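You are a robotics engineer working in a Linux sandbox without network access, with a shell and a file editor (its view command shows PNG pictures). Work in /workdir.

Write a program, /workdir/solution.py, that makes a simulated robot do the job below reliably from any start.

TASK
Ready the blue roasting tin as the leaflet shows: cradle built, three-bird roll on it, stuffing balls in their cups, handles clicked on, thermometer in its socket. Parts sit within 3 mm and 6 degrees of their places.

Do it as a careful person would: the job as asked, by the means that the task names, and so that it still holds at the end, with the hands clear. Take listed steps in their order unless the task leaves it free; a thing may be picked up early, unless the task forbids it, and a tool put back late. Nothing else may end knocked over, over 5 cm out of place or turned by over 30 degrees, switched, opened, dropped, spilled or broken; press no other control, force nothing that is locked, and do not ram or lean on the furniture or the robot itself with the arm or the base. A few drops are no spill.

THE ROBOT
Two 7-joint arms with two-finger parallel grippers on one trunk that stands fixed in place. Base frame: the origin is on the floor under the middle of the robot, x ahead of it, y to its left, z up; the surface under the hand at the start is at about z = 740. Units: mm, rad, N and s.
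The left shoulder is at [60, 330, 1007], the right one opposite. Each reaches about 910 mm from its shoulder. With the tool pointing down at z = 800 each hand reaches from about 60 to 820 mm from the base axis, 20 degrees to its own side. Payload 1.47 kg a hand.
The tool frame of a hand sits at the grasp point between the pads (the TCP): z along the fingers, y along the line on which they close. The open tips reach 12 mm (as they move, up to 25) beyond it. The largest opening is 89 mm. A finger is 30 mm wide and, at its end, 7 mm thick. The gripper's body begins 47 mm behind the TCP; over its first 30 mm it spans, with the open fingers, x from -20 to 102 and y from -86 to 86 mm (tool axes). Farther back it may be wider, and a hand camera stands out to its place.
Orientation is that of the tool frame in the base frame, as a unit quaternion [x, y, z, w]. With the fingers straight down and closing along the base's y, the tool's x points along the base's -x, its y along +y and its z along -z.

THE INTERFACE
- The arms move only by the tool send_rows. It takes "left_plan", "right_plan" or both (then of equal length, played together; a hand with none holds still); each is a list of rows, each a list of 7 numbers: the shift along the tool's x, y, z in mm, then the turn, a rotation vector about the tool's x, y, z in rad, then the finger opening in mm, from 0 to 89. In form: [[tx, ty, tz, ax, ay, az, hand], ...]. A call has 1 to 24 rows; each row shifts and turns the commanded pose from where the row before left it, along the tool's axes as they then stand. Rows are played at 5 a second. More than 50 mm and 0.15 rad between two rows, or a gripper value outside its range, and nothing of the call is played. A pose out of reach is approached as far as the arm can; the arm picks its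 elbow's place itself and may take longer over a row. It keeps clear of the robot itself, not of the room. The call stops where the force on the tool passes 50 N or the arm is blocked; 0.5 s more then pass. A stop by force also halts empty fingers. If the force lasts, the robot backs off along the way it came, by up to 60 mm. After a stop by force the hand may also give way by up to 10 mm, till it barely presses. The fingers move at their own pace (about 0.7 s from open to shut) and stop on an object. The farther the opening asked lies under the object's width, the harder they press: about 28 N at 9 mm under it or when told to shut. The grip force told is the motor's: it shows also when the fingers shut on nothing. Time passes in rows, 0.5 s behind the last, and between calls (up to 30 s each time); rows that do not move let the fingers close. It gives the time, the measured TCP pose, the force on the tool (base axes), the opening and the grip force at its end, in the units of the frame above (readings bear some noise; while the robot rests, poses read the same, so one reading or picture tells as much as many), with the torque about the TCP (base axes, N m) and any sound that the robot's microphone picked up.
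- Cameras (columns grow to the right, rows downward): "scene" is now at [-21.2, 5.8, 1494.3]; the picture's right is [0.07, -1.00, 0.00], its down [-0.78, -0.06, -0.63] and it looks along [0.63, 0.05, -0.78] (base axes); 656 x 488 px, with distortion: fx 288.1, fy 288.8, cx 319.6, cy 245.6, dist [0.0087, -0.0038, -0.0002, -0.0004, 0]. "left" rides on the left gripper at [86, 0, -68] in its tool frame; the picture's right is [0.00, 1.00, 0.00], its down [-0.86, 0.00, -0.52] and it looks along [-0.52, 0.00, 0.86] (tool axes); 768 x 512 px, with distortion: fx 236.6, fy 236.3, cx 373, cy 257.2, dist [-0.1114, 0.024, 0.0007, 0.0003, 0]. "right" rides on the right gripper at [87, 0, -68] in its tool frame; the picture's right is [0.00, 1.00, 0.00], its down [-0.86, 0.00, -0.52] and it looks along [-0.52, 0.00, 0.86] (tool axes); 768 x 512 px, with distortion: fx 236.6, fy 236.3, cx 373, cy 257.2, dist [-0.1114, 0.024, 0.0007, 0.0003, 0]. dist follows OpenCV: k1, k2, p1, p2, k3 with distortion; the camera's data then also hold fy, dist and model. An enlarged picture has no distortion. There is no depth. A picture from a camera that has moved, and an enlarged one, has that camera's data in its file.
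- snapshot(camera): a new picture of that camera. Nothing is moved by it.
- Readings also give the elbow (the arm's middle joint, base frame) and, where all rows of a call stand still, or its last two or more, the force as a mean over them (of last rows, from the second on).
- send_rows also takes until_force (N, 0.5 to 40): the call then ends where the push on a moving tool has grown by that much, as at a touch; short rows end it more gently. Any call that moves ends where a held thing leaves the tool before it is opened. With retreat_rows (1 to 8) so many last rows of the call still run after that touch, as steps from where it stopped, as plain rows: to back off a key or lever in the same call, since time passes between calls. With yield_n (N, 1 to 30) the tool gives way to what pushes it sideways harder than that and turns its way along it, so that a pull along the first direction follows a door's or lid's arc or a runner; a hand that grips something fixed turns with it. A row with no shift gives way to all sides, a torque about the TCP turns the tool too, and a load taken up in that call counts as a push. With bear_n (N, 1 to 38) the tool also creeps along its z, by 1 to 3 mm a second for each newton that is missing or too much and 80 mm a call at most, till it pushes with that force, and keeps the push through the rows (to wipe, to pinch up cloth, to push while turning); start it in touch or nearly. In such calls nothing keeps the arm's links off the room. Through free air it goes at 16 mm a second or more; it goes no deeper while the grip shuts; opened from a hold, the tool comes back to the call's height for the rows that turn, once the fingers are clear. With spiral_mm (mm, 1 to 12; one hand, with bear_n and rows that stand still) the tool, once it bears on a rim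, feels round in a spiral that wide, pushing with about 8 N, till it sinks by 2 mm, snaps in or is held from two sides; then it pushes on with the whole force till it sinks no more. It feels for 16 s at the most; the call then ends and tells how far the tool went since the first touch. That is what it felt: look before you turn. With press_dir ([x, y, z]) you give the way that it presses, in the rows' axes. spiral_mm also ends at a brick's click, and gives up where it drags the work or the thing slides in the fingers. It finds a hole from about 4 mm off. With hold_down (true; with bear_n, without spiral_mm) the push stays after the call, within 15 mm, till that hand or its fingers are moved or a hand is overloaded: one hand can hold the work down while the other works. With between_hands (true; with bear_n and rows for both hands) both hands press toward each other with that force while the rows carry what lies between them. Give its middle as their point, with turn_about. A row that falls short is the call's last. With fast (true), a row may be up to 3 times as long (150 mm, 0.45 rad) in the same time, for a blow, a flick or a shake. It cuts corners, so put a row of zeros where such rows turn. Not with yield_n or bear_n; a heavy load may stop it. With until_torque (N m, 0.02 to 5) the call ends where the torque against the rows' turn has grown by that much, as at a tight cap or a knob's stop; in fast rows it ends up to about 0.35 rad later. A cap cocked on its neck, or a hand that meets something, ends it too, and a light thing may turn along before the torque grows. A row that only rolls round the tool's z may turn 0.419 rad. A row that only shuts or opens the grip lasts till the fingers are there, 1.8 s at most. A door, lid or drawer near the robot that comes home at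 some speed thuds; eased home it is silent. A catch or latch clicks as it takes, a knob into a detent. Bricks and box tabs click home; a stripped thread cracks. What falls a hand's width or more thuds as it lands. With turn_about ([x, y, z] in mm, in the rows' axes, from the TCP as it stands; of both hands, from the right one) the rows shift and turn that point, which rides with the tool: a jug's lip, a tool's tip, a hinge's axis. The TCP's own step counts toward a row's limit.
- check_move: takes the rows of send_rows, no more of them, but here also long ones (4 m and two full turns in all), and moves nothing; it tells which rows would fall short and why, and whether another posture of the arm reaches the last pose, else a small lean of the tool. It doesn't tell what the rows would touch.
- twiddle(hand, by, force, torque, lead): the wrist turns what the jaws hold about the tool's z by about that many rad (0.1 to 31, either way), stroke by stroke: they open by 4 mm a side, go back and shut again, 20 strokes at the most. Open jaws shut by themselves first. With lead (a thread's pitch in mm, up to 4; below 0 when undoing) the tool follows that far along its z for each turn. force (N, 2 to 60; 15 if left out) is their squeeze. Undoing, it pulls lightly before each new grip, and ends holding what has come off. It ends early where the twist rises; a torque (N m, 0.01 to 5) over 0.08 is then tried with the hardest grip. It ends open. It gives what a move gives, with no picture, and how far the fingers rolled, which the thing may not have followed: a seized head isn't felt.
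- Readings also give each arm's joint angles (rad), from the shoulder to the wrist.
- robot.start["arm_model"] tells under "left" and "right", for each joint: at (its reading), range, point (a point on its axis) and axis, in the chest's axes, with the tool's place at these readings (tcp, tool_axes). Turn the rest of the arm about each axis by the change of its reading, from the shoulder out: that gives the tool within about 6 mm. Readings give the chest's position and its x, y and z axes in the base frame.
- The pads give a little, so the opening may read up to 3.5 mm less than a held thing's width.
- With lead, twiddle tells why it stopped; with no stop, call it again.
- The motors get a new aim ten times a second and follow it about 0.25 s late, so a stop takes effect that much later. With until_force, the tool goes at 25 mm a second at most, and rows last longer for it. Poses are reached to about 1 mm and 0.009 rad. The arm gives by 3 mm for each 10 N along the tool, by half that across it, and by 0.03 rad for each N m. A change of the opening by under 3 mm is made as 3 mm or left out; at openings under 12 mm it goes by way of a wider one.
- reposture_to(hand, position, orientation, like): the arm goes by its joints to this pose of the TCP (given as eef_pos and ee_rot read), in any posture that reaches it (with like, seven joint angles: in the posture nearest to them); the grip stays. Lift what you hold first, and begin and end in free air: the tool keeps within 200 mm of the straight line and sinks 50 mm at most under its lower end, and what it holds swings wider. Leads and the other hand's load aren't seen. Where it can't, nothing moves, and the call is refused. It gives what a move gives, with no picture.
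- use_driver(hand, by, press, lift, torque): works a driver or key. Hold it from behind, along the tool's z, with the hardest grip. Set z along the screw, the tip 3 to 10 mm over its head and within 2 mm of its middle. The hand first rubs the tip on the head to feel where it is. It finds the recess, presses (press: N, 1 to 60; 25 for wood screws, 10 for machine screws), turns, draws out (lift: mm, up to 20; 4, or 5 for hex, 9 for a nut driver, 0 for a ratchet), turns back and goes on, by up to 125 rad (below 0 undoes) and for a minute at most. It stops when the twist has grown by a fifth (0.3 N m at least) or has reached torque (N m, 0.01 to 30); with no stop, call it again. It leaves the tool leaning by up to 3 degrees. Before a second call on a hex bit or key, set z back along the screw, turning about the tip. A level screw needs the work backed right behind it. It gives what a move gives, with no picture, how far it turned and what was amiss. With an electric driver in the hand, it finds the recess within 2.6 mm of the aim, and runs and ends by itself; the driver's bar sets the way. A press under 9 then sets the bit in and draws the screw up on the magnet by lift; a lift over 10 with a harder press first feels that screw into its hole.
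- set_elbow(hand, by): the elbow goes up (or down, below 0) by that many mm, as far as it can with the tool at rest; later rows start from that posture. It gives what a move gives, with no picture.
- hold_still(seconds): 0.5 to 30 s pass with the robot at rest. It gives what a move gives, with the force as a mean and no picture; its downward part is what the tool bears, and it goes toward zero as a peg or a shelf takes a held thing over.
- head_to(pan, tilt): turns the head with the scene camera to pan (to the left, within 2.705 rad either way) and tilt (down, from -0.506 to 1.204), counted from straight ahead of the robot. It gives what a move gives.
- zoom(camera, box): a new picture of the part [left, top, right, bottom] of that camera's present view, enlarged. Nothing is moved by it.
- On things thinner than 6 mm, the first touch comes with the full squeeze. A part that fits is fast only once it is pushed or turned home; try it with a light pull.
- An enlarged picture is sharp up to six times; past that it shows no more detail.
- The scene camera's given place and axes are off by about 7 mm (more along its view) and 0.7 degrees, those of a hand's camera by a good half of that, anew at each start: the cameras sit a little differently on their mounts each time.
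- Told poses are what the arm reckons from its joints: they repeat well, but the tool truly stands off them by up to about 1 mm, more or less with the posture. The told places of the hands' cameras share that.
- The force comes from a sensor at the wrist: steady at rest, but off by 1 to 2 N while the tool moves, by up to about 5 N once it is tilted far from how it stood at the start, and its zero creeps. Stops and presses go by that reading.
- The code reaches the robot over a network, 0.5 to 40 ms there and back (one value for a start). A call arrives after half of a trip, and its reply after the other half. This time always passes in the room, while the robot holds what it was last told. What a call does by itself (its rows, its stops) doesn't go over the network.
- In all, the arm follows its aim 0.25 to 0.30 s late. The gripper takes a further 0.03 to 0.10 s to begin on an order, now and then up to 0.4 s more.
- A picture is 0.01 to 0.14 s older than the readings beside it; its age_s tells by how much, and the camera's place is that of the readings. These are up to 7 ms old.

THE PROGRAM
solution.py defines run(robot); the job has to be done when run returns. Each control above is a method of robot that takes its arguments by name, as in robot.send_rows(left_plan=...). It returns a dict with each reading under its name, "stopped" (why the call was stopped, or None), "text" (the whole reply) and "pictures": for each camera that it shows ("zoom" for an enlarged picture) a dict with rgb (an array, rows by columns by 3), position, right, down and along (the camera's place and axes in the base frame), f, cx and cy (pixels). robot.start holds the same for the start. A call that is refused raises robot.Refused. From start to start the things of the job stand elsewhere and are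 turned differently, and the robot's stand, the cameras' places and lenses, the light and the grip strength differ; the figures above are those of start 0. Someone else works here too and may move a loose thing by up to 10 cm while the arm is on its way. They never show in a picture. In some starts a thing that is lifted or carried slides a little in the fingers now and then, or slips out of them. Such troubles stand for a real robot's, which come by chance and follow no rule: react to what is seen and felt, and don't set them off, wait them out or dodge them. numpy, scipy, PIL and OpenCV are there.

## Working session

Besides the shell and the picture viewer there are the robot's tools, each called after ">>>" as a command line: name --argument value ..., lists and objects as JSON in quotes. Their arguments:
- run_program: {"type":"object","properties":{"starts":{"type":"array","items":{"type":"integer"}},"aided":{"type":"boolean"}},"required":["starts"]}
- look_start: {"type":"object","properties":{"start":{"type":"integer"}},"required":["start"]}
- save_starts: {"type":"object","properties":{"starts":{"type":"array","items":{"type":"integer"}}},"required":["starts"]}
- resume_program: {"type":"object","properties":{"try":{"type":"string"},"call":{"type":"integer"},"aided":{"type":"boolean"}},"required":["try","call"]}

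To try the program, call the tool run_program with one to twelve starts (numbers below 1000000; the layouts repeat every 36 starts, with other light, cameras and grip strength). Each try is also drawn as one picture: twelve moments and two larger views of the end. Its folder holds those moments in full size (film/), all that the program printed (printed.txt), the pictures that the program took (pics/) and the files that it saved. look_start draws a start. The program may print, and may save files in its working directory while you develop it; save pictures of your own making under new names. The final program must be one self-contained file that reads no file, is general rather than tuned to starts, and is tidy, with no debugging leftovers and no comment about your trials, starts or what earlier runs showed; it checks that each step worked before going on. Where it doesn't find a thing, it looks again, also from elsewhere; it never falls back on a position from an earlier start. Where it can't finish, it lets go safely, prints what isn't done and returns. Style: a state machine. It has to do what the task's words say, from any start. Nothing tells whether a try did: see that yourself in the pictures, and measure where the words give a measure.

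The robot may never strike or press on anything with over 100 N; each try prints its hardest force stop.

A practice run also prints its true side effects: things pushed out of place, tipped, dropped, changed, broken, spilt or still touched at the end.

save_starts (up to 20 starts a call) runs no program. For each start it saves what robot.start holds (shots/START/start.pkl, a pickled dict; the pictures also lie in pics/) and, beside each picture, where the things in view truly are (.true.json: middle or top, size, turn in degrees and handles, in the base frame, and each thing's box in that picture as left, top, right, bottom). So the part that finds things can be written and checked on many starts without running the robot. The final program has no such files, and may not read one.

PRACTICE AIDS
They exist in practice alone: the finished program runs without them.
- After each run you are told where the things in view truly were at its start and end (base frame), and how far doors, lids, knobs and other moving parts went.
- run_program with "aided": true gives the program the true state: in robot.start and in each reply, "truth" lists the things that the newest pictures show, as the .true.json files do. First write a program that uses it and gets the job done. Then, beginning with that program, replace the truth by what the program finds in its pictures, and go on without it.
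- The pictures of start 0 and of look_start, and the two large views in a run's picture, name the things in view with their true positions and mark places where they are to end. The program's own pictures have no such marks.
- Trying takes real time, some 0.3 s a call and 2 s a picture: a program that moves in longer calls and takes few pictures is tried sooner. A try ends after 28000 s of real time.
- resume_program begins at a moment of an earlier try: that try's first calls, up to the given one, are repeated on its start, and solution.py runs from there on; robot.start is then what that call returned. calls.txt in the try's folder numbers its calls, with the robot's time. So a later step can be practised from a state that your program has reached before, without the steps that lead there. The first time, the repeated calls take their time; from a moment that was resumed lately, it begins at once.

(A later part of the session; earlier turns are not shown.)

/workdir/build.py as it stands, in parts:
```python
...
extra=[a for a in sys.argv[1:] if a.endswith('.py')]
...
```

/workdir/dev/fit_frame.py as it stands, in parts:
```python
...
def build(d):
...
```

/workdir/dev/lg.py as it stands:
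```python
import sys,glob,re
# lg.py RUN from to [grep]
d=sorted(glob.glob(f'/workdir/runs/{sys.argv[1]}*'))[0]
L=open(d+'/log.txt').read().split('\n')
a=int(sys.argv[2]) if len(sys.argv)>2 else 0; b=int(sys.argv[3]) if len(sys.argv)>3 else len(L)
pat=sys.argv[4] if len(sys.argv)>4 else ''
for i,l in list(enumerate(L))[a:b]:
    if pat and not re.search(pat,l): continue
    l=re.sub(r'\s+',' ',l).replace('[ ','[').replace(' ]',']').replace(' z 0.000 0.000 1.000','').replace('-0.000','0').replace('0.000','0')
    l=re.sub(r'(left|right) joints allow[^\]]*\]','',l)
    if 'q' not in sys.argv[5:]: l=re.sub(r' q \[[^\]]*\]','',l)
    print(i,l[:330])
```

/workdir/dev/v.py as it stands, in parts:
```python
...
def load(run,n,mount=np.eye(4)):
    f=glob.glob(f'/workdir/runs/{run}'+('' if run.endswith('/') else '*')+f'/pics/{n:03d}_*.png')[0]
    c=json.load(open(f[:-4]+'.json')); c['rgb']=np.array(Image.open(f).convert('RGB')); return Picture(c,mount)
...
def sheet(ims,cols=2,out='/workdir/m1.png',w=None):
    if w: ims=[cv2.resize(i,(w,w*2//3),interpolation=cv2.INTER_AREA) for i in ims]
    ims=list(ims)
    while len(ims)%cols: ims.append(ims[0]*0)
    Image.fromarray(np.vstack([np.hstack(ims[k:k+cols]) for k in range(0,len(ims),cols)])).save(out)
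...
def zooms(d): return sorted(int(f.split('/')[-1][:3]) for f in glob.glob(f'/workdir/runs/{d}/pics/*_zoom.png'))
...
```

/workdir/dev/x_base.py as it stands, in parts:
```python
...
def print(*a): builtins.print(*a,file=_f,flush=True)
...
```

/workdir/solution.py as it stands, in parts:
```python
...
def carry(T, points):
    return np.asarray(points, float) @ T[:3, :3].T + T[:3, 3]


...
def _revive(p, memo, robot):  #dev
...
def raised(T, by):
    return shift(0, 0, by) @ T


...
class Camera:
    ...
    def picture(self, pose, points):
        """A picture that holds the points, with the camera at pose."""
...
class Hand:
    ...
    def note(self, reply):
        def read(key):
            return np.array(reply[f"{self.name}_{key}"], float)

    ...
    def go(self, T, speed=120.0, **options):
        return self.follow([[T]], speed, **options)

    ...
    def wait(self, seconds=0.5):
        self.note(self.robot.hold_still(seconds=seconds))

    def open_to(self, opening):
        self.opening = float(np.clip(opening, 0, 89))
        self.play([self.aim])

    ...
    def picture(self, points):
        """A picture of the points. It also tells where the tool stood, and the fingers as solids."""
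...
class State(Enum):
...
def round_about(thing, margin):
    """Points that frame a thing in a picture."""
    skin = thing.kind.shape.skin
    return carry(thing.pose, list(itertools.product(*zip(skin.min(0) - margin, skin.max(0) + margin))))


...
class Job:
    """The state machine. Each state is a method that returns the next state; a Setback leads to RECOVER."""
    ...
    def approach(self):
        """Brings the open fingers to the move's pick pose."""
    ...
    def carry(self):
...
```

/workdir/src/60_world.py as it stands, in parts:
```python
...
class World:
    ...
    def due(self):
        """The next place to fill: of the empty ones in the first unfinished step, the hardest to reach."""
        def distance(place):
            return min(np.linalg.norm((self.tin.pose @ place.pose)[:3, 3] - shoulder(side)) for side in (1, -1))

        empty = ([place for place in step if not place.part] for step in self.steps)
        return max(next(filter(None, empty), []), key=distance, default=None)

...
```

```bash
cd /workdir && cat src/70_plan.py
```

```text
# ---------------------------------------------------------------- choosing grips and paths

HOVER, LEAST_ROOM, HOOK_OPENING = 70.0, 0.6, 60.0


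@dataclass(eq=False)
class Move:
    """One hand takes a thing with the tool at pick, and lets go of it with the tool at put.

    place is None where the thing is only shifted, and grip too where it is dragged by the open fingers."""

    hand: Hand
    thing: Thing
    grip: Grip
    pick: np.ndarray
    put: np.ndarray
    place: Place = None
    shifts: bool = True


def backed(T, by=HOVER):
    return T @ shift(0, 0, -by)


class Options:
    """Tool poses for one end of a move, by grip, site and twin. The room round one is checked once it is a favourite."""

    def __init__(self, hand, holds, sites, clutter_at, spread):
        self.side, self.holds, self.clutter_at, self.spread = hand.side, holds, clutter_at, spread
        self.poses = poses = sites @ np.array([grip.pose for grip in holds])[:, None, None]
        lean = np.degrees(np.arccos(np.clip(-poses[..., 2, 2], -1, 1)))
        self.costs = np.where(lean < 62, 0.03 * lean, np.inf)
        for variants in (poses, backed(poses), raised(poses, 50)):
            able = np.isfinite(self.costs)
            self.costs[able] += strain(hand.side, variants[able]) / 3
        self.checked = np.zeros(self.costs.shape, bool)

    def best(self):
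        return self.costs.reshape(len(self.costs), -1).min(1)

    def favourite(self, k):
        return (k, *np.unravel_index(self.costs[k].argmin(), self.costs.shape[1:]))

    def settled(self, k):
        """Whether the favourite with grip k has been checked before; checks it otherwise."""
        index = self.favourite(k)
        if self.checked[index]:
            return True
        T, clutter, shut, room = self.poses[index], self.clutter_at(index[1]), self.holds[k].width, 12.0
        wide = shut + self.spread
        for pose, gap in ((T, wide), (T, shut), (backed(T, 20), wide), (backed(T), wide), (raised(T, 20), shut),
                          (raised(T, 50), shut)):
            room = clutter.round_hand(pose, gap, room) if room > LEAST_ROOM else room
        for pose in (T, backed(T), raised(T, 50)):
            room = min(room, clutter.round_arm(self.side, pose) / 2) if room > LEAST_ROOM else room
        self.costs[index] += 4 / room - 4 / 12 if room > LEAST_ROOM else np.inf
        self.checked[index] = True
        return False


def plan_move(world, hands, things, goals, rough=False):
    """The easiest way to take one of the things to one of the goal poses, or None. The first hand is preferred."""
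    kind = things[0].kind
    holds = [grip for grip in kind.grips if rough or not grip.rough]
    starts = np.array([thing.pose for thing in things])[:, None] @ np.array(kind.twins)
    round_thing = functools.cache(lambda k: world.clutter(things[k]))
    round_goal = world.clutter(things[0] if len(things) == 1 else None)
    choices = [(hand, Options(hand, holds, starts, round_thing, kind.margin),
                Options(hand, holds, np.array(goals)[None], lambda _: round_goal, kind.slack)) for hand in hands]
    extras = np.add.outer(0.7 * np.arange(len(hands)), [grip.cost for grip in holds])
    while True:
        totals = np.array([picks.best() + puts.best() for _, picks, puts in choices]) + extras
        choice, k = np.unravel_index(totals.argmin(), totals.shape)
        if np.isinf(totals[choice, k]):
            return None
        hand, picks, puts = choices[choice]
        if puts.settled(k) and picks.settled(k):
            pick, put = picks.favourite(k), puts.favourite(k)
            return Move(hand, things[pick[1]], holds[k], picks.poses[pick], puts.poses[put])


def plan_put(world, hand, held, width, goals):
    """The best of the goal poses for a thing that the hand holds (its pose in the tool frame), or None."""
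    clutter = world.clutter()
    puts = Options(hand, [Grip(inverse(held.pose), width, 0.0, False)], np.array(goals)[None], lambda _: clutter,
                   held.kind.slack)
    while np.isfinite(puts.best()[0]):
        if puts.settled(0):
            return goals[puts.favourite(0)[2]]
    return None


def seats(world, place):
    """All the poses in which a part may be let go of at its place."""
    twins = place.kind.twins
    if place.kind is BALL:
        twins = spins(Z, (0, 8, -8), HALF_TURNS)
        twins = [turn(Z, 90) @ T for T in twins]
    if place.kind is THERMOMETER:
        twins = [raised(T, 18) for T in twins]
    return world.tin.pose @ place.pose @ np.array(twins)


def rest_spots(world, thing, count=14):
    """Poses in which the thing could be laid down on the free table in front of the robot, the handiest first."""
    kind, (low, high) = thing.kind, world.bounds()
    taken = cKDTree(world.clutter(thing).points[:, :2])
    spots = np.stack(np.meshgrid(np.arange(max(low[0] + 60, 300), 640, 20), np.arange(-300, 400, 20)), -1).reshape(-1, 2)
    spots = spots[(taken.query(spots)[0] > 45) & [world.floor((x, y, 0)) == TABLE for x, y in spots]]
    spots = spots[np.argsort(np.linalg.norm((spots - [400, 0]) * [1, 1.3], axis=1))]
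    rest, chosen, poses = list(kind.rests.values())[-1][-1], [], []
    for spot in spots:
        if len(chosen) < count and all(np.linalg.norm(spot - other) > 50 for other in chosen):
            turned = [flat(*spot, TABLE, yaw) @ rest for yaw in np.arange(0, kind.period or 1, 30)]
            turned = [T for T in turned if taken.query(carry(T, kind.shape.skin[::5])[:, :2])[0].min() > 25
                      and carry(T, kind.shape.skin)[:, 0].min() > low[0] + 25]
            chosen, poses = chosen + [spot] * bool(turned), poses + turned
    return poses


def plan_relay(world, hands, things, goals):
    """A move to a spot from which a second move reaches one of the goals."""
    kind = things[0].kind
    stops = [Thing(kind, T) for T in rest_spots(world, things[0])]
    for _ in range(4):
        onward = plan_move(world, world.hands, stops, goals) if stops else None
        if not onward:
            return None
        move = plan_move(world, hands, things, onward.thing.pose @ np.array(kind.twins), rough=True)
        if move:
            return move
        stops.remove(onward.thing)
    return None


def plan_drag(world, hands, thing, goals):
    """A move that hooks the open fingers behind a handle and draws it out to where it can be gripped."""
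    clutter = world.clutter(thing)
    for distance, lean, twin, flip, hand in itertools.product((90, 75, 60, 45, 30), (15, 25, 35, 42, 49), HALF_TURNS,
                                                              HALF_TURNS, hands):
        toward = thing.pose @ twin @ turn(Z, 90)
        pick = (toward @ shift(-12 - 9.5 * np.tan(np.radians(lean)), 0, -2) @ turn(X, 180) @ turn(Y, -lean)
                @ shift(-15, 0, -fingertips(HOOK_OPENING)) @ flip)
        slides = [shift(*toward[:3, 0] * by) for by in np.linspace(0, distance, 5)]
        poses = [slide @ T for slide in slides[::2] for T in (pick, backed(pick))]
        if (np.isfinite(strain(hand.side, np.array(poses))).all()
                and all(clutter.gap_to(carry(slide, thing.skin)) > 5 for slide in slides[1:])
                and all(clutter.round(hand.side, T, HOOK_OPENING) > 2 for T in poses)):
            before, thing.pose = thing.pose, slides[-1] @ thing.pose
            onward = plan_move(world, world.hands, [thing], goals) or plan_relay(world, world.hands, [thing], goals)
            thing.pose = before
            if onward:
                return Move(hand, thing, None, pick, slides[-1] @ pick)
    return None


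def plan_step(world, hands, things, place):
    """A move straight to the place, or else one that makes such a move possible."""
    goals = seats(world, place)
    move = plan_move(world, hands, things, goals)
    if move:
        move.place, move.shifts = place, False
    move = move or plan_relay(world, hands, things, goals)
    for thing in things if place.kind is HANDLE else ():
        move = move or plan_drag(world, hands, thing, goals)
    return move


def within_reach(side, T):
    """T, drawn in toward the shoulder as far as the arm needs."""
    inward = unit((shoulder(side) - T[:3, 3]) * [1, 1, 0])
    poses = np.array([shift(*(inward * by)) @ T for by in range(0, 200, 10)])
    return poses[(posture(side, poses)[0][:, 3] > 0.66).argmax()]


def detours(side, A, B):
    """Ways from A to B as lists of stops: straight, then over ever higher arches, then round by chance."""
    def lifted(T, height):
        return within_reach(side, raised(T, height - T[2, 3])) if height > T[2, 3] else T

    for height in (0, 850, 875, 900, 930, 970):
        yield [A, lifted(A, height), lifted(B, height), B]
    random = np.random.default_rng(0)
    for k in range(400):
        stops = []
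        for near, far in ((A, B), (B, A)):
            T = (near if random.random() < 0.7 else far).copy()
            T[:3, 3] = near[:3, 3] + (far - near)[:3, 3] * random.uniform(0, 0.5)
            scatter = (30 + k / 3) * random.normal([-0.4, -0.4 * side, 0.8], 0.7)
            stops.append(within_reach(side, shift(*scatter) @ T))
        yield [A, *stops, B]


def plan_path(hand, goal, clutter, load=None):
    """Straight legs from the hand's pose to goal that keep clear, or None. load: points on what the hand holds."""
    def room(T):
        space = clutter.round(hand.side, T, max(hand.opening, hand.gap), 16)
        if load is not None:
            points = carry(T, load)
            space = min(space, clutter.gap_to(points), points[:, 2].min() - TABLE)
        return space

    def passable(path):
        if np.abs(np.diff(posture(hand.side, path)[0], axis=0)).max() > 0.6:
            return False
        if np.isinf(strain(hand.side, path[2:], 0.15)).any():
            return False
        needs = np.min([0.7 * space - 1 + 0.08 * np.linalg.norm(path[:, :3, 3] - T[:3, 3], axis=1)
                        for T, space in ends], 0)
        return all(room(path[k]) >= min(needs[k], 14) for k in np.random.default_rng(0).permutation(len(path)))

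    ends = [(T, room(T)) for T in (hand.aim, goal)]
    for stops in detours(hand.side, hand.aim, goal):
        legs = [sweep(hand.side, A, B) for A, B in zip(stops, stops[1:]) if A is not B]
        if passable(np.concatenate(legs)):
            return legs
    return None


def viewpoint(hand, clutter, point, distance, twist_by=0.0, lean=0.0):
    """A pose from which the hand's camera sees the point, the camera's side turned by twist_by from outward."""
    outward = unit((point - shoulder(hand.side))[:2])
    yaw = np.degrees(np.arctan2(outward[1], outward[0])) + twist_by
    for farther, more_lean, slant in itertools.product((0, 40, 90), (0, 15, 30), (31, 15, 0)):
        T = tool_pose((0, 0, 0), yaw, outward * min(lean + more_lean, 40))
        ray = carry(T @ turn(Y, -slant), Z)
        T = shift(*(point - (distance + farther) * ray - carry(T, hand.camera_on_tool[:3, 3]))) @ T
        if strain(hand.side, T) < 3 and clutter.round(hand.side, T, hand.opening) > 18:
            return T
    return None
```

```bash
cd /workdir && python3 - <<'E'
import json,glob
for f in sorted(glob.glob('shots/0/pics/*scene*true.json'))[:1]:
    d=json.load(open(f))
    print(type(d))
    for t in (d if isinstance(d,list) else d.get('things',d)): print(t)
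E
ls runs; ls runs/*010*; ls runs/*010*/* | head -30; python3 dev/lg.py 010 0 3000 | tail -32
```

```text
<class 'dict'>
{'name': 'blue roasting tin', 'centre': [665.0, 60.0, 758.0], 'size': [300.0, 220.0, 36.0], 'yaw': -90.0, 'tilt': 0, 'foot_top_z': [740.0, 776.0], 'box': [266, 201, 358, 256]}
{'name': 'cradle frame', 'centre': [574.0, 318.0, 791.0], 'size': [6.0, 116.0, 87.0], 'yaw': -95.0, 'tilt': 0, 'foot_top_z': [748.0, 835.0], 'box': [222, 214, 242, 257]}
{'name': 'cradle frame', 'centre': [570.0, 270.0, 791.0], 'size': [6.0, 116.0, 87.0], 'yaw': -95.0, 'tilt': 0, 'foot_top_z': [748.0, 835.0], 'box': [237, 216, 255, 259]}
{'name': 'cradle rod', 'centre': [710.0, 375.0, 759.0], 'size': [217.0, 12.0, 12.0], 'yaw': -95.0, 'tilt': 15, 'foot_top_z': [752.0, 767.0], 'box': [199, 207, 258, 217]}
{'name': 'cradle rod', 'centre': [742.0, 372.0, 759.0], 'size': [217.0, 12.0, 12.0], 'yaw': -95.0, 'tilt': 15, 'foot_top_z': [752.0, 767.0], 'box': [202, 201, 261, 211]}
{'name': 'cradle rod', 'centre': [774.0, 370.0, 759.0], 'size': [217.0, 12.0, 12.0], 'yaw': -95.0, 'tilt': 15, 'foot_top_z': [752.0, 767.0], 'box': [206, 196, 263, 205]}
{'name': 'cradle rod', 'centre': [805.0, 367.0, 759.0], 'size': [217.0, 12.0, 12.0], 'yaw': -95.0, 'tilt': 15, 'foot_top_z': [752.0, 767.0], 'box': [209, 191, 265, 200]}
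{'name': 'cradle rod', 'centre': [837.0, 365.0, 759.0], 'size': [217.0, 12.0, 12.0], 'yaw': -95.0, 'tilt': 15, 'foot_top_z': [752.0, 767.0], 'box': [212, 185, 267, 194]}
{'name': 'three-bird roll', 'centre': [734.0, -254.0, 772.0], 'size': [155.0, 58.0, 58.0], 'yaw': -90.0, 'tilt': 11, 'foot_top_z': [738.0, 807.0], 'box': [380, 206, 428, 224]}
{'name': 'stuffing ball', 'centre': [621.0, -170.0, 759.0], 'size': [32.0, 30.0, 31.0], 'yaw': 67.0, 'tilt': 0, 'foot_top_z': [744.0, 775.0], 'box': [376, 235, 386, 245]}
{'name': 'stuffing ball', 'centre': [471.0, -71.0, 755.0], 'size': [32.0, 30.0, 31.0], 'yaw': -67.0, 'tilt': 0, 'foot_top_z': [740.0, 771.0], 'box': [346, 271, 356, 281]}
{'name': 'stuffing ball', 'centre': [434.0, -275.0, 755.0], 'size': [32.0, 30.0, 31.0], 'yaw': 153.0, 'tilt': 0, 'foot_top_z': [740.0, 771.0], 'box': [416, 286, 427, 296]}
{'name': 'stuffing ball', 'centre': [603.0, -287.0, 759.0], 'size': [32.0, 30.0, 31.0], 'yaw': -13.0, 'tilt': 0, 'foot_top_z': [744.0, 775.0], 'box': [412, 241, 423, 251]}
{'name': 'stuffing ball', 'centre': [508.0, -317.0, 755.0], 'size': [32.0, 30.0, 31.0], 'yaw': 102.0, 'tilt': 0, 'foot_top_z': [740.0, 771.0], 'box': [426, 266, 437, 276]}
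{'name': 'stuffing ball', 'centre': [846.0, -225.0, 755.0], 'size': [32.0, 30.0, 31.0], 'yaw': -126.0, 'tilt': 0, 'foot_top_z': [740.0, 771.0], 'box': [388, 192, 396, 201]}
{'name': 'stuffing ball', 'centre': [453.0, -191.0, 755.0], 'size': [32.0, 30.0, 31.0], 'yaw': -87.0, 'tilt': 0, 'foot_top_z': [740.0, 771.0], 'box': [386, 278, 397, 288]}
002_start0
003_start2
004_start2
005_start2
006_start2
007_start13
008_start0
008_start1
008_start10
008_start3
008_start4
008_start5
008_start6
008_start7
008_start8
008_start9
009_start0
010_start0
011_start0
calls.txt
film
film.png
fits.pkl
log.txt
pics
printed.txt
solution.py
state000.pkl
state001.pkl
state002.pkl
state003.pkl
state004.pkl
state005.pkl
state006.pkl
state007.pkl
state008.pkl
state009.pkl
state010.pkl
state011.pkl
state012.pkl
state013.pkl
state014.pkl
state015.pkl
state016.pkl
state017.pkl
state018.pkl
state019.pkl
state020.pkl
state021.pkl
state022.pkl
state023.pkl
state024.pkl
state025.pkl
state026.pkl
state027.pkl
state028.pkl
state029.pkl
state030.pkl
state031.pkl
runs/010_start0/calls.txt
runs/010_start0/film.png
runs/010_start0/fits.pkl
runs/010_start0/log.txt
runs/010_start0/printed.txt
runs/010_start0/solution.py
runs/010_start0/state000.pkl
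runs/010_start0/state001.pkl
runs/010_start0/state002.pkl
runs/010_start0/state003.pkl
runs/010_start0/state004.pkl
runs/010_start0/state005.pkl
runs/010_start0/state006.pkl
runs/010_start0/state007.pkl
runs/010_start0/state008.pkl
runs/010_start0/state009.pkl
runs/010_start0/state010.pkl
runs/010_start0/state011.pkl
runs/010_start0/state012.pkl
runs/010_start0/state013.pkl
runs/010_start0/state014.pkl
runs/010_start0/state015.pkl
runs/010_start0/state016.pkl
runs/010_start0/state017.pkl
runs/010_start0/state018.pkl
runs/010_start0/state019.pkl
runs/010_start0/state020.pkl
runs/010_start0/state021.pkl
runs/010_start0/state022.pkl
runs/010_start0/state023.pkl
560  fit rod (618.0 60.8 786.8 yaw -91.0 z 0 -0.042 0.999) moved [0.13 1.32 0.87 0. 2.46 0.12] proof 0.65
561 placed rod [0.13 1.32 0.87 0. 2.46 0.12]
562 == CHOOSE
563 checkpoint 29 call 208
564 move right roll (735.4 -254.0 785.7 yaw 90.1 z 0 0 -1.000) -> (657.3 60.2 817.2 yaw 88.9 z 0.086 -0.003 -0.996) True
565 == AIM
566 play 18 {}
567  l t 339.1 [230.4 359.9 1200.4] e [0.4 0.1 -0.4 -0.23 0. -0.11] F [-0.4 0.6 0.7] M [-0.08 -0.07 -0.02] gap 16.0 0.1 
568 play 17 {}
569  r t 343.1 [692.2 -254.4 857.2] e [-0.3 1.76 -1.47 -0.16 0.16 0.1] F [0.5 -0.5 -0.1] M [0.07 0.08 0.] gap 72.0 0.0 
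570  zoom 72 [242, 68, 728, 392]
571 play 6 {}
572  r t 345.0 [736.1 -254.6 857.2] e [-0.57 0.66 -1.47 -0.16 0.16 0.26] F [0.7 -0.1 0.3] M [0.01 0.1 0.] gap 72.0 0.0 
573  zoom 73 [127, 72, 606, 391]
574  fit roll (734.8 -253.9 774.1 yaw 90.3 z 0 0.016 1.000) moved [0.16 0.62 1.75 -0. 0.92 0.16] proof 0.64
575 == GRASP
576 play 6 {}
577  r t 347.2 [735.6 -253. 820.2] e [0.13 0.78 -0.73 -0.24 0.03 0.42] F [0.7 -0.1 0.1] M [0.01 0.1 0.] gap 72.0 0.0 
578 play 7 {'until_force': 5}
579  r t 349.1 [735.7 -252.8 787.7] e [0.85 0.88 -0.24 -0.08 0.19 0.42] F [0.6 -0.3 0.3] M [0.04 0.08 0.01] gap 72.0 0.1 
580 play 1 {}
581  r t 350.1 [735.3 -252.7 788.2] e [0.94 0.48 -0.74 -0.08 0.19 0.42] F [-0.3 -0.4 1.1] M [0.06 0.14 0.02] gap 54.8 2.7 
582 held [-0.95 -0.48 0.74 0.08 -0.19 -0.42]
583 == LIFT
584 play 6 {}
585  r t 351.4 [735.7 -253.7 810.5] e [0.17 0.77 27.14 -0.16 0.11 0.42] F [0.9 -0.2 0.2] M [0.03 0.13 0.] gap 54.0 0.1 stopped in row 3 (right hand): the held thing left the tool; the commanded pose is now the measured one  | stopped in row 3 (right hand): the held thing left the tool; the commanded pose is now the measured one
586 SETBACK the part was lost as it was lifted
587 == RECOVER
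588 checkpoint 30 call 217
589 == FINISH
590 checkpoint 31 call 217
591 
```

```bash
cd /workdir && cat dev/lg.py dev/fits.py dev/ed.py build.py; cat dev/v.py | head -60
```

```text
import sys,glob,re
# lg.py RUN from to [grep]
d=sorted(glob.glob(f'/workdir/runs/{sys.argv[1]}*'))[0]
L=open(d+'/log.txt').read().split('\n')
a=int(sys.argv[2]) if len(sys.argv)>2 else 0; b=int(sys.argv[3]) if len(sys.argv)>3 else len(L)
pat=sys.argv[4] if len(sys.argv)>4 else ''
for i,l in list(enumerate(L))[a:b]:
    if pat and not re.search(pat,l): continue
    l=re.sub(r'\s+',' ',l).replace('[ ','[').replace(' ]',']').replace(' z 0.000 0.000 1.000','').replace('-0.000','0').replace('0.000','0')
    l=re.sub(r'(left|right) joints allow[^\]]*\]','',l)
    if 'q' not in sys.argv[5:]: l=re.sub(r' q \[[^\]]*\]','',l)
    print(i,l[:330])
import sys; sys.path.insert(0,'/workdir/dev')
import v; v.log=lambda *a:None
from v import *
import os
KINDS={k.name:k for k in (TIN,FRAME,ROD,ROLL,BALL,HANDLE,THERMOMETER,STAND,TRAY)}
def rundir(r): return os.path.basename(sorted(glob.glob(f'/workdir/runs/{r}*'))[0])
def fits(r): return pickle.load(open(f'/workdir/runs/{rundir(r)}/fits.pkl','rb'))
def pic(r,n,pose=None):
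    d=rundir(r); p=load(d+'/',zooms(d)[n])
    if pose is not None: p.pose=pose
    return p
if __name__=='__main__':
    # fits.py RUN W COLS zoomnumbers...
    r=sys.argv[1]; F=fits(r); ims=[]
    for a in sys.argv[4:]:
        n=int(a.rstrip('x')); items=[]; p=pic(r,n)
        for name,nums,poses,T,proof in F:
            if n in nums: p.pose=poses[nums.index(n)]; items.append((KINDS[name].shape,T))
        im=draw(p,[] if a.endswith('x') else items[-3:],max(1,int(sys.argv[2])/768),0.75); cv2.putText(im,a,(5,25),0,0.8,(255,255,255),2); ims.append(cv2.resize(im,(int(sys.argv[2]),int(sys.argv[2])*2//3),interpolation=cv2.INTER_AREA))
    if os.path.exists('/workdir/m1.png'): os.remove('/workdir/m1.png')
    sheet(ims,int(sys.argv[3]))
def sub(f,a,b,n=1):
    f='/workdir/src/'+f if not f.startswith('/') else f
    import glob
    f=glob.glob(f+'*')[0]
    s=open(f).read(); assert s.count(a)>=1,(f,a)
    assert n!=1 or s.count(a)==1,('ambiguous',f,a)
    open(f,'w').write(s.replace(a,b))
def block(f,start,end,new):
    import glob
    f=glob.glob('/workdir/src/'+f+'*')[0]
    s=open(f).read(); assert s.count(start)==1,(f,start,s.count(start)); i=s.index(start); j=s.index(end,i+len(start)) if end else len(s)
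    open(f,'w').write(s[:i]+new+s[j:])
import glob,sys
final='final' in sys.argv
extra=[a for a in sys.argv[1:] if a.endswith('.py')]
files=sorted(glob.glob('/workdir/src/*.py'))
text=''.join(open(f).read() for f in files)
if final: text=''.join(l for l in text.splitlines(True) if not l.rstrip().endswith('#dev')).rstrip()+'\n'
text+=''.join('\n\n'+open(f).read() for f in extra)
compile(text,'solution.py','exec')
open('/workdir/solution.py','w').write(text); print(len(text.splitlines()),'lines')
import sys,glob,json,pickle,time
OFFLINE=1
sys.path.insert(0,'/workdir/dev')
for _f in sorted(glob.glob('/workdir/src/[0-8]*.py')): exec(compile(open(_f).read(),_f,'exec'))
from PIL import Image
np.set_printoptions(precision=2,suppress=True,linewidth=170)
def load(run,n,mount=np.eye(4)):
    f=glob.glob(f'/workdir/runs/{run}'+('' if run.endswith('/') else '*')+f'/pics/{n:03d}_*.png')[0]
    c=json.load(open(f[:-4]+'.json')); c['rgb']=np.array(Image.open(f).convert('RGB')); return Picture(c,mount)
def draw(p,items,s=1,gamma=1.0):
    im=cv2.resize(p.rgb,None,fx=s,fy=s,interpolation=cv2.INTER_CUBIC)
    if gamma!=1: im=(255*(im/255.)**gamma).astype(np.uint8)
    cols=[(255,255,0),(0,255,0),(255,0,255),(0,255,255)]
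    for k,(sh,T) in enumerate(items):
        _,px,n=p.outline(sh,T)
        for (u,v),(a,b) in zip((px+0.5)*s-0.5,n):
            cv2.line(im,(int((u-1.2*b)*16),int((v+1.2*a)*16)),(int((u+1.2*b)*16),int((v-1.2*a)*16)),cols[k%4],1,cv2.LINE_AA,4)
    return im
def sheet(ims,cols=2,out='/workdir/m1.png',w=None):
    if w: ims=[cv2.resize(i,(w,w*2//3),interpolation=cv2.INTER_AREA) for i in ims]
    ims=list(ims)
    while len(ims)%cols: ims.append(ims[0]*0)
    Image.fromarray(np.vstack([np.hstack(ims[k:k+cols]) for k in range(0,len(ims),cols)])).save(out)
def tri(obs):
    A=np.zeros((3,3));b=np.zeros(3); L=[(p.eye,p.rays(uv)) for p,uv in obs]
    for o,d in L:
        M=np.eye(3)-np.outer(d,d);A+=M;b+=M@o
    p=np.linalg.solve(A,b)
    return p,np.array([np.linalg.norm(np.cross(p-o,d)) for o,d in L])
def top(p,c,half,z,s=3):
    xs=np.arange(-half[0],half[0],1/s); ys=np.arange(half[1],-half[1],-1/s)
    G=np.stack([*np.meshgrid(xs,ys),np.full((len(ys),len(xs)),z)],-1)
    im=cv2.remap(p.rgb,p.project(carry(c,G)).astype(np.float32),None,cv2.INTER_CUBIC)
    for x in range(-int(half[0]//10)*10,int(half[0]),10):
        for y in range(-int(half[1]//10)*10,int(half[1]),10):
            cv2.circle(im,(int(round((x+half[0])*s)),int(round((half[1]-y)*s))),1 if (x%50 or y%50) else 3,(255,255,0),-1)
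    return im
def zooms(d): return sorted(int(f.split('/')[-1][:3]) for f in glob.glob(f'/workdir/runs/{d}/pics/*_zoom.png'))
def overhead(k,run='008'):
    d=f'{run}_start{k}'
    return from_above([load(d+'/',n) for n in zooms(d)[:6]],(150,-560),(1000,700))
S8=[0,1,3,4,5,6,7,8,9,10]
```

```bash
cd /workdir && sed -n '1,4p;208,228p' runs/011_start0/calls.txt | cut -c1-220; wc -l runs/011_start0/calls.txt; ls -la runs/011_start0/state029.pkl; cat runs/011_start0/printed.txt
```

```text
1 3.7 s reposture_to
2 6.8 s reposture_to
3 6.9 s zoom
4 6.9 s zoom
208 305.7 s send_rows
209 307.3 s send_rows
210 309.0 s send_rows
211 309.1 s zoom
212 309.1 s zoom
213 313.8 s send_rows
214 317.8 s send_rows
215 317.8 s zoom
216 319.6 s send_rows
217 319.6 s zoom
218 321.7 s send_rows
219 323.7 s send_rows
220 324.6 s send_rows
221 325.9 s send_rows
222 326.8 s send_rows
223 327.8 s send_rows
224 329.7 s send_rows
225 333.9 s send_rows
225 runs/011_start0/calls.txt
-rw-r--r-- 1 agent agent 219259 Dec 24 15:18 runs/011_start0/state029.pkl
slid rod [-0.  -0.  -2.3 -0.  -0.1  0. ]
setback in GRASP the fingers missed the roll
```

```bash
cd /workdir && python3 dev/fits.py 011 700 2 79 80
```

```text
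(no output)
```

View /workdir/m1.png

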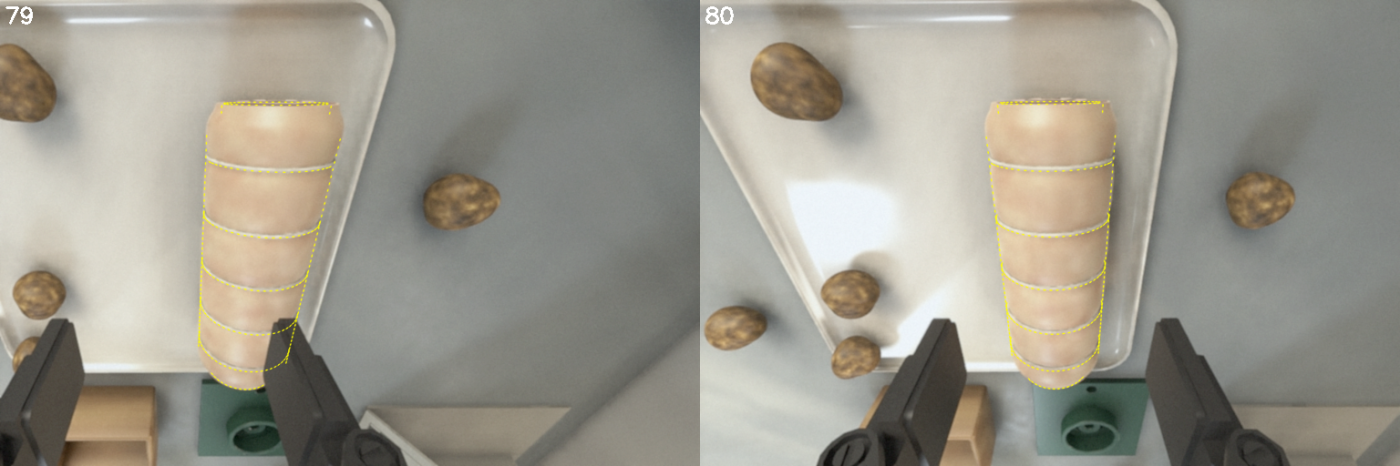

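```bash
cd /workdir && cat > dev/mkresume.py <<'E'
import sys,glob,pickle,base64,zlib,subprocess
# mkresume.py RUN STATE [extra.py ...] : builds solution.py that resumes from that checkpoint
d=sorted(glob.glob(f'/workdir/runs/{sys.argv[1]}*'))[0]
raw=open(f'{d}/state{int(sys.argv[2]):03d}.pkl','rb').read()
name,call,_=pickle.loads(raw)
open('/workdir/dev/x_resume.py','w').write(f'''
import base64, zlib
def revived(robot):
    name, call, plain = pickle.loads(zlib.decompress(base64.b64decode({base64.b64encode(zlib.compress(raw))!r})))
    job = _revive(plain, {{}}, robot)
    _CALLS[2] = call
    for h in job.hands: h.note(robot.start) if h.name + "_eef_pos" in robot.start else None
    _CALLS[0] = 0
    fresh = Job.__new__(Job)
    for k, v in getattr(Job, "_defaults", {{}}).items():
        if not hasattr(job, k): setattr(job, k, v)
    return job, State[name]
def run(robot):
    job, state = revived(robot)
    if "experiment" in globals(): return experiment(job, state)
    job.run(state)
''')
subprocess.run(['python3','/workdir/build.py','/workdir/dev/x_resume.py',*sys.argv[3:]])
print('try',d.split('/')[-1],'call',call,'state',name)
E
cat > dev/x_roll.py <<'E'
def experiment(job, state):
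    for _ in range(2): state = getattr(job, state.name.lower())()
    h = job.hand
    job.approach()
    pts = round_about(job.move.thing, 10)
    h.wait(1.0); f0 = h.force.copy()
    for o in (60, 57, 54, 51, 48):
        h.open_to(o); a = (h.gap, h.squeeze); h.wait(1.0)
        print(o, a, h.gap, h.squeeze, h.force - f0)
        if o in (54, 48): h.picture(carry(h.pose, [(x, y, 10) for x in (-20, 20) for y in (-45, 45)]))
    h.go(raised(h.aim, 12), 30); h.wait(1.0); print("up", h.gap, h.squeeze, h.force - f0, h.stopped)
    h.go(raised(h.aim, 30), 60); h.wait(1.0); print("up", h.gap, h.squeeze, h.force - f0, h.stopped)
    h.picture(pts)
    h.go(raised(h.aim, -41), 30); h.wait(1.0); print("down", h.gap, h.squeeze, h.force - f0, h.stopped)
    h.open_to(70); h.go(raised(h.aim, 70)); h.picture(pts)
E
python3 dev/mkresume.py 011 29 dev/x_roll.py
```

```text
1946 lines
try 011_start0 call 212 state CHOOSE
```

>>> resume_program --try "011_start0" --call 212

```text
start 0: the program ran to its end; ended at 350 s after 30 calls; force stops 0; side effects: none; picture: runs/012_start0/film.png
truly, at the start (base frame, mm): blue roasting tin middle [665.0, 60.0, 758.0], turned -90.0 degrees; cradle frame middle [574.0, 318.0, 791.0], turned -95.0 degrees; cradle frame middle [570.0, 270.0, 791.0], turned -95.0 degrees; cradle rod middle [710.0, 375.0, 759.0], turned -95.0 degrees; cradle rod middle [742.0, 372.0, 759.0], turned -95.0 degrees; cradle rod middle [774.0, 370.0, 759.0], turned -95.0 degrees; cradle rod middle [805.0, 367.0, 759.0], turned -95.0 degrees; cradle rod middle [837.0, 365.0, 759.0], turned -95.0 degrees; three-bird roll middle [734.0, -254.0, 772.0], turned -90.0 degrees; stuffing ball middle [621.0, -170.0, 759.0], turned 67.0 degrees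; stuffing ball middle [471.0, -71.0, 755.0], turned -67.0 degrees; stuffing ball middle [434.0, -275.0, 755.0], turned 153.0 degrees; stuffing ball middle [603.0, -287.0, 759.0], turned -13.0 degrees; stuffing ball middle [508.0, -317.0, 755.0], turned 102.0 degrees; stuffing ball middle [846.0, -225.0, 755.0], turned -126.0 degrees; stuffing ball middle [453.0, -191.0, 755.0], turned -87.0 degrees
truly, at the end (base frame, mm): blue roasting tin middle [665.0, 60.0, 758.0], turned -90.0 degrees; cradle frame middle [664.0, 156.0, 787.0], turned -90.0 degrees; cradle frame middle [665.0, -34.0, 787.0], turned -90.0 degrees; cradle rod middle [686.0, 61.0, 780.0], turned -90.0 degrees; cradle rod middle [665.0, 61.0, 770.0], turned -89.0 degrees; cradle rod middle [643.0, 61.0, 780.0], turned -90.0 degrees; cradle rod middle [707.0, 61.0, 786.0], turned -90.0 degrees; cradle rod middle [624.0, 61.0, 786.0], turned -90.0 degrees; three-bird roll middle [737.0, -254.0, 772.0], turned -90.0 degrees; stuffing ball middle [621.0, -170.0, 759.0], turned 67.0 degrees; stuffing ball middle [471.0, -71.0, 755.0], turned -67.0 degrees; stuffing ball middle [434.0, -275.0, 755.0], turned 153.0 degrees; stuffing ball middle [603.0, -287.0, 759.0], turned -13.0 degrees; stuffing ball middle [508.0, -317.0, 755.0], turned 102.0 degrees; stuffing ball middle [846.0, -225.0, 755.0], turned -126.0 degrees; stuffing ball middle [453.0, -191.0, 755.0], turned -87.0 degrees
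60 (60.1, 0.7) 60.1 0.3 [-0.6  0.1  0.3]
57 (57.1, 0.8) 57.1 0.8 [-0.9  0.3  0.5]
54 (55.2, 2.3) 55.2 2.5 [-1.3  0.4  0.5]
51 (52.1, 2.8) 52.1 2.0 [-0.1  0.3  0.5]
48 (49.1, 3.7) 49.1 3.0 [-0.4  0.5  0.8]
up 49.1 3.3 [ 0.1  0.2 -4. ] None
up 49.1 3.3 [-0.3  0.5 -3.8] None
down 49.1 3.1 [ 0.9  0.7 -1.1] None
```

```bash
cd /workdir && ls runs/012_start0/pics | grep png | tail -7; python3 - <<'E'
import sys; sys.path.insert(0,'dev')
import v; v.log=lambda *a:None
from v import *
z=zooms('012_start0')[-4:]
sheet([load('012_start0/',n).rgb for n in z],2,w=660)
E
```

```text
243_zoom.png
246_zoom.png
248_zoom.png
259_zoom.png
264_zoom.png
270_zoom.png
275_zoom.png
```

View /workdir/m1.png

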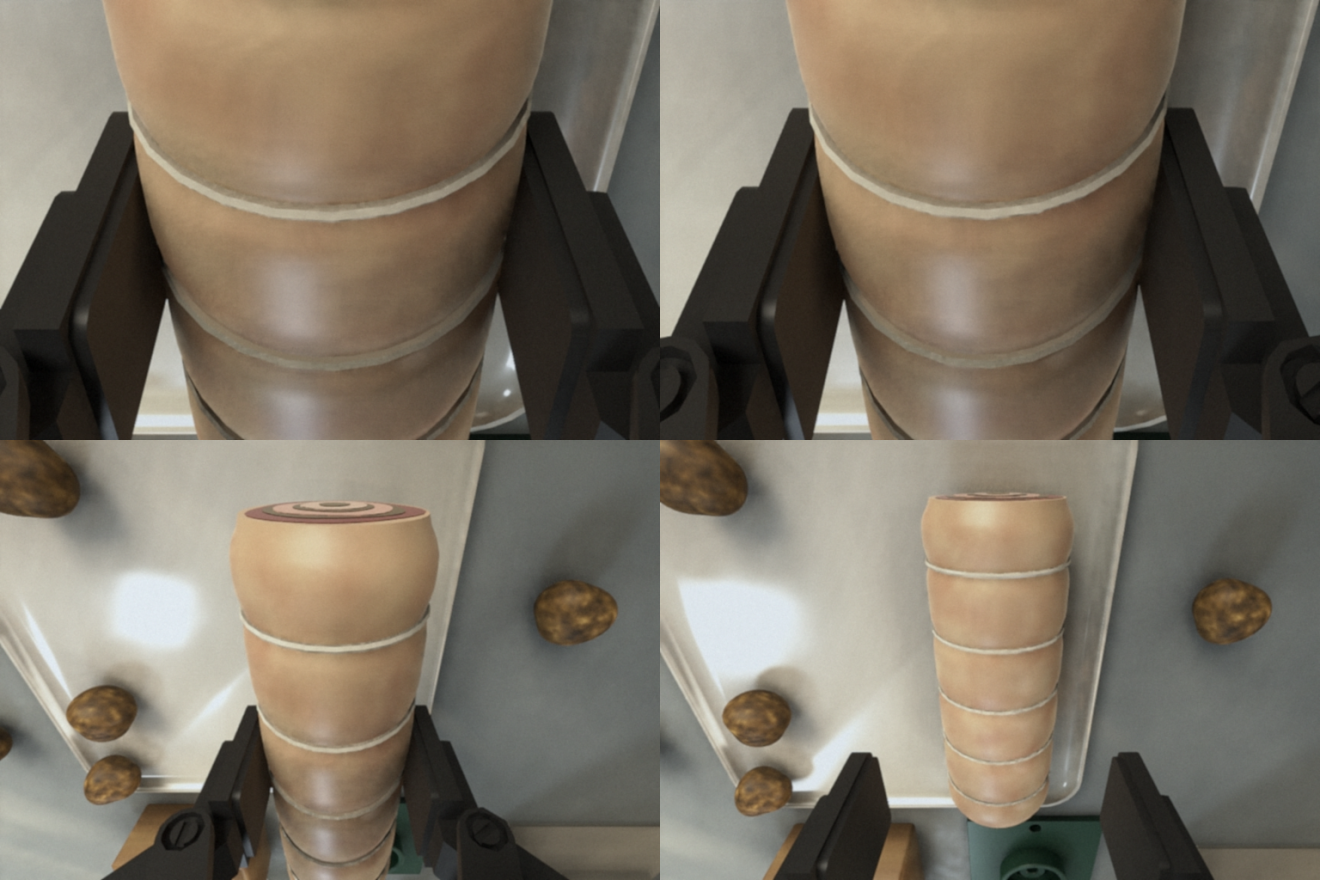

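```bash
cd /workdir && cat > dev/x_roll.py <<'E'
def experiment(job, state):
    for _ in range(2): state = getattr(job, state.name.lower())()
    h = job.hand
    job.approach()
    pts = round_about(job.move.thing, 10)
    h.wait(1.0); f0 = h.force.copy()
    for o in (48, 45, 42, 39):
        h.open_to(o); a = (h.gap, h.squeeze); h.wait(1.0); b = h.squeeze; h.wait(0.5)
        print(o, a, h.gap, b, h.squeeze, h.force - f0)
        if h.squeeze > 5.3: break
    h.picture(pts)
    h.open_to(70); h.go(raised(h.aim, 70)); h.picture(pts)
    job.world.due().part = job.move.thing; job.world.loose.remove(job.move.thing)
    state = State.CHOOSE
    for _ in range(2): state = getattr(job, state.name.lower())()
    h = job.hand
    job.approach()
    pts = round_about(job.move.thing, 10)
    h.wait(1.0); f0 = h.force.copy(); h.picture(pts)
    for o in (34, 31, 28, 25, 22):
        h.open_to(o); a = (h.gap, h.squeeze); h.wait(1.0); b = h.squeeze; h.wait(0.5)
        print(o, a, h.gap, b, h.squeeze, h.force - f0)
        if h.squeeze > 4: break
    h.picture(pts)
    h.go(raised(h.aim, 12), 30); h.wait(1.0); print("up", h.gap, h.squeeze, h.force - f0, h.stopped)
    h.picture(pts)
    h.go(raised(h.aim, -12), 30)
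    h.open_to(42); h.picture(pts); h.go(raised(h.aim, 70))
E
python3 dev/mkresume.py 011 29 dev/x_roll.py
```

```text
1959 lines
try 011_start0 call 212 state CHOOSE
```

>>> resume_program --try "011_start0" --call 212

```text
start 0: the program ran to its end; ended at 375 s after 49 calls; force stops 0; side effects: none; picture: runs/013_start0/film.png
truly, at the start (base frame, mm): blue roasting tin middle [665.0, 60.0, 758.0], turned -90.0 degrees; cradle frame middle [574.0, 318.0, 791.0], turned -95.0 degrees; cradle frame middle [570.0, 270.0, 791.0], turned -95.0 degrees; cradle rod middle [710.0, 375.0, 759.0], turned -95.0 degrees; cradle rod middle [742.0, 372.0, 759.0], turned -95.0 degrees; cradle rod middle [774.0, 370.0, 759.0], turned -95.0 degrees; cradle rod middle [805.0, 367.0, 759.0], turned -95.0 degrees; cradle rod middle [837.0, 365.0, 759.0], turned -95.0 degrees; three-bird roll middle [734.0, -254.0, 772.0], turned -90.0 degrees; stuffing ball middle [621.0, -170.0, 759.0], turned 67.0 degrees; stuffing ball middle [471.0, -71.0, 755.0], turned -67.0 degrees; stuffing ball middle [434.0, -275.0, 755.0], turned 153.0 degrees; stuffing ball middle [603.0, -287.0, 759.0], turned -13.0 degrees; stuffing ball middle [508.0, -317.0, 755.0], turned 102.0 degrees; stuffing ball middle [846.0, -225.0, 755.0], turned -126.0 degrees; stuffing ball middle [453.0, -191.0, 755.0], turned -87.0 degrees
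truly, at the end (base frame, mm): blue roasting tin middle [665.0, 60.0, 758.0], turned -90.0 degrees; cradle frame middle [664.0, 156.0, 787.0], turned -90.0 degrees; cradle frame middle [665.0, -34.0, 787.0], turned -90.0 degrees; cradle rod middle [686.0, 61.0, 780.0], turned -90.0 degrees; cradle rod middle [665.0, 61.0, 770.0], turned -89.0 degrees; cradle rod middle [643.0, 61.0, 780.0], turned -90.0 degrees; cradle rod middle [707.0, 61.0, 786.0], turned -90.0 degrees; cradle rod middle [624.0, 61.0, 786.0], turned -90.0 degrees; three-bird roll middle [736.0, -254.0, 772.0], turned -90.0 degrees; stuffing ball middle [471.0, -70.0, 755.0], turned -67.0 degrees; stuffing ball middle [434.0, -275.0, 755.0], turned 153.0 degrees; stuffing ball middle [603.0, -287.0, 759.0], turned -13.0 degrees; stuffing ball middle [508.0, -317.0, 755.0], turned 102.0 degrees; stuffing ball middle [846.0, -225.0, 755.0], turned -126.0 degrees; stuffing ball middle [453.0, -191.0, 755.0], turned -87.0 degrees; stuffing ball middle [587.0, -343.0, 759.0], turned 87.0 degrees
48 (49.6, 4.8) 49.1 3.7 3.6 [-0.9  0.4  2.7]
45 (46.8, 6.6) 46.8 6.8 6.3 [-1.   0.2  3.9]
34 (34.0, 0.2) 34.0 0.0 0.1 [-0.1  0.   0. ]
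31 (30.9, 0.0) 30.9 0.0 0.1 [-0.1  0.   0.1]
28 (30.0, 3.3) 30.0 3.7 3.9 [0.  0.  0.2]
25 (29.2, 8.1) 29.2 9.1 8.9 [-0.1  0.   0.2]
up 29.2 8.5 [ 0.   0.1 -0.5] None
```

```bash
cd /workdir && python3 - <<'E'
import sys; sys.path.insert(0,'dev')
import v; v.log=lambda *a:None
from v import *
z=zooms('013_start0')[-8:]
sheet([load('013_start0/',n).rgb for n in z],4,w=390)
E
python3 dev/lg.py 013 0 400 'fit|move'
```

```text
2 move right roll (735.2 -254.5 786.0 yaw 89.6 z 0 0 -1.000) -> (663.4 59.9 818.6 yaw 90.2 z 0.086 -0.002 -0.996) True
11  fit roll (735.3 -254.0 774.3 yaw 90.2 z 0 0.020 1.000) moved [0.52 -0.13 2. 0. 1.16 0.6] proof 0.63
31 move left ball (474.5 -63.7 773.9 yaw -105.0 z -0.045 -0.168 -0.985) -> (743.1 27.1 778.8 yaw 0.2 z 0.173 -0.002 -0.985) True
42  fit ball (471.2 -69.9 756.8 yaw 0.0) moved [-1.45 0.89 1.47 0. 0. 0.] proof 1.0
```

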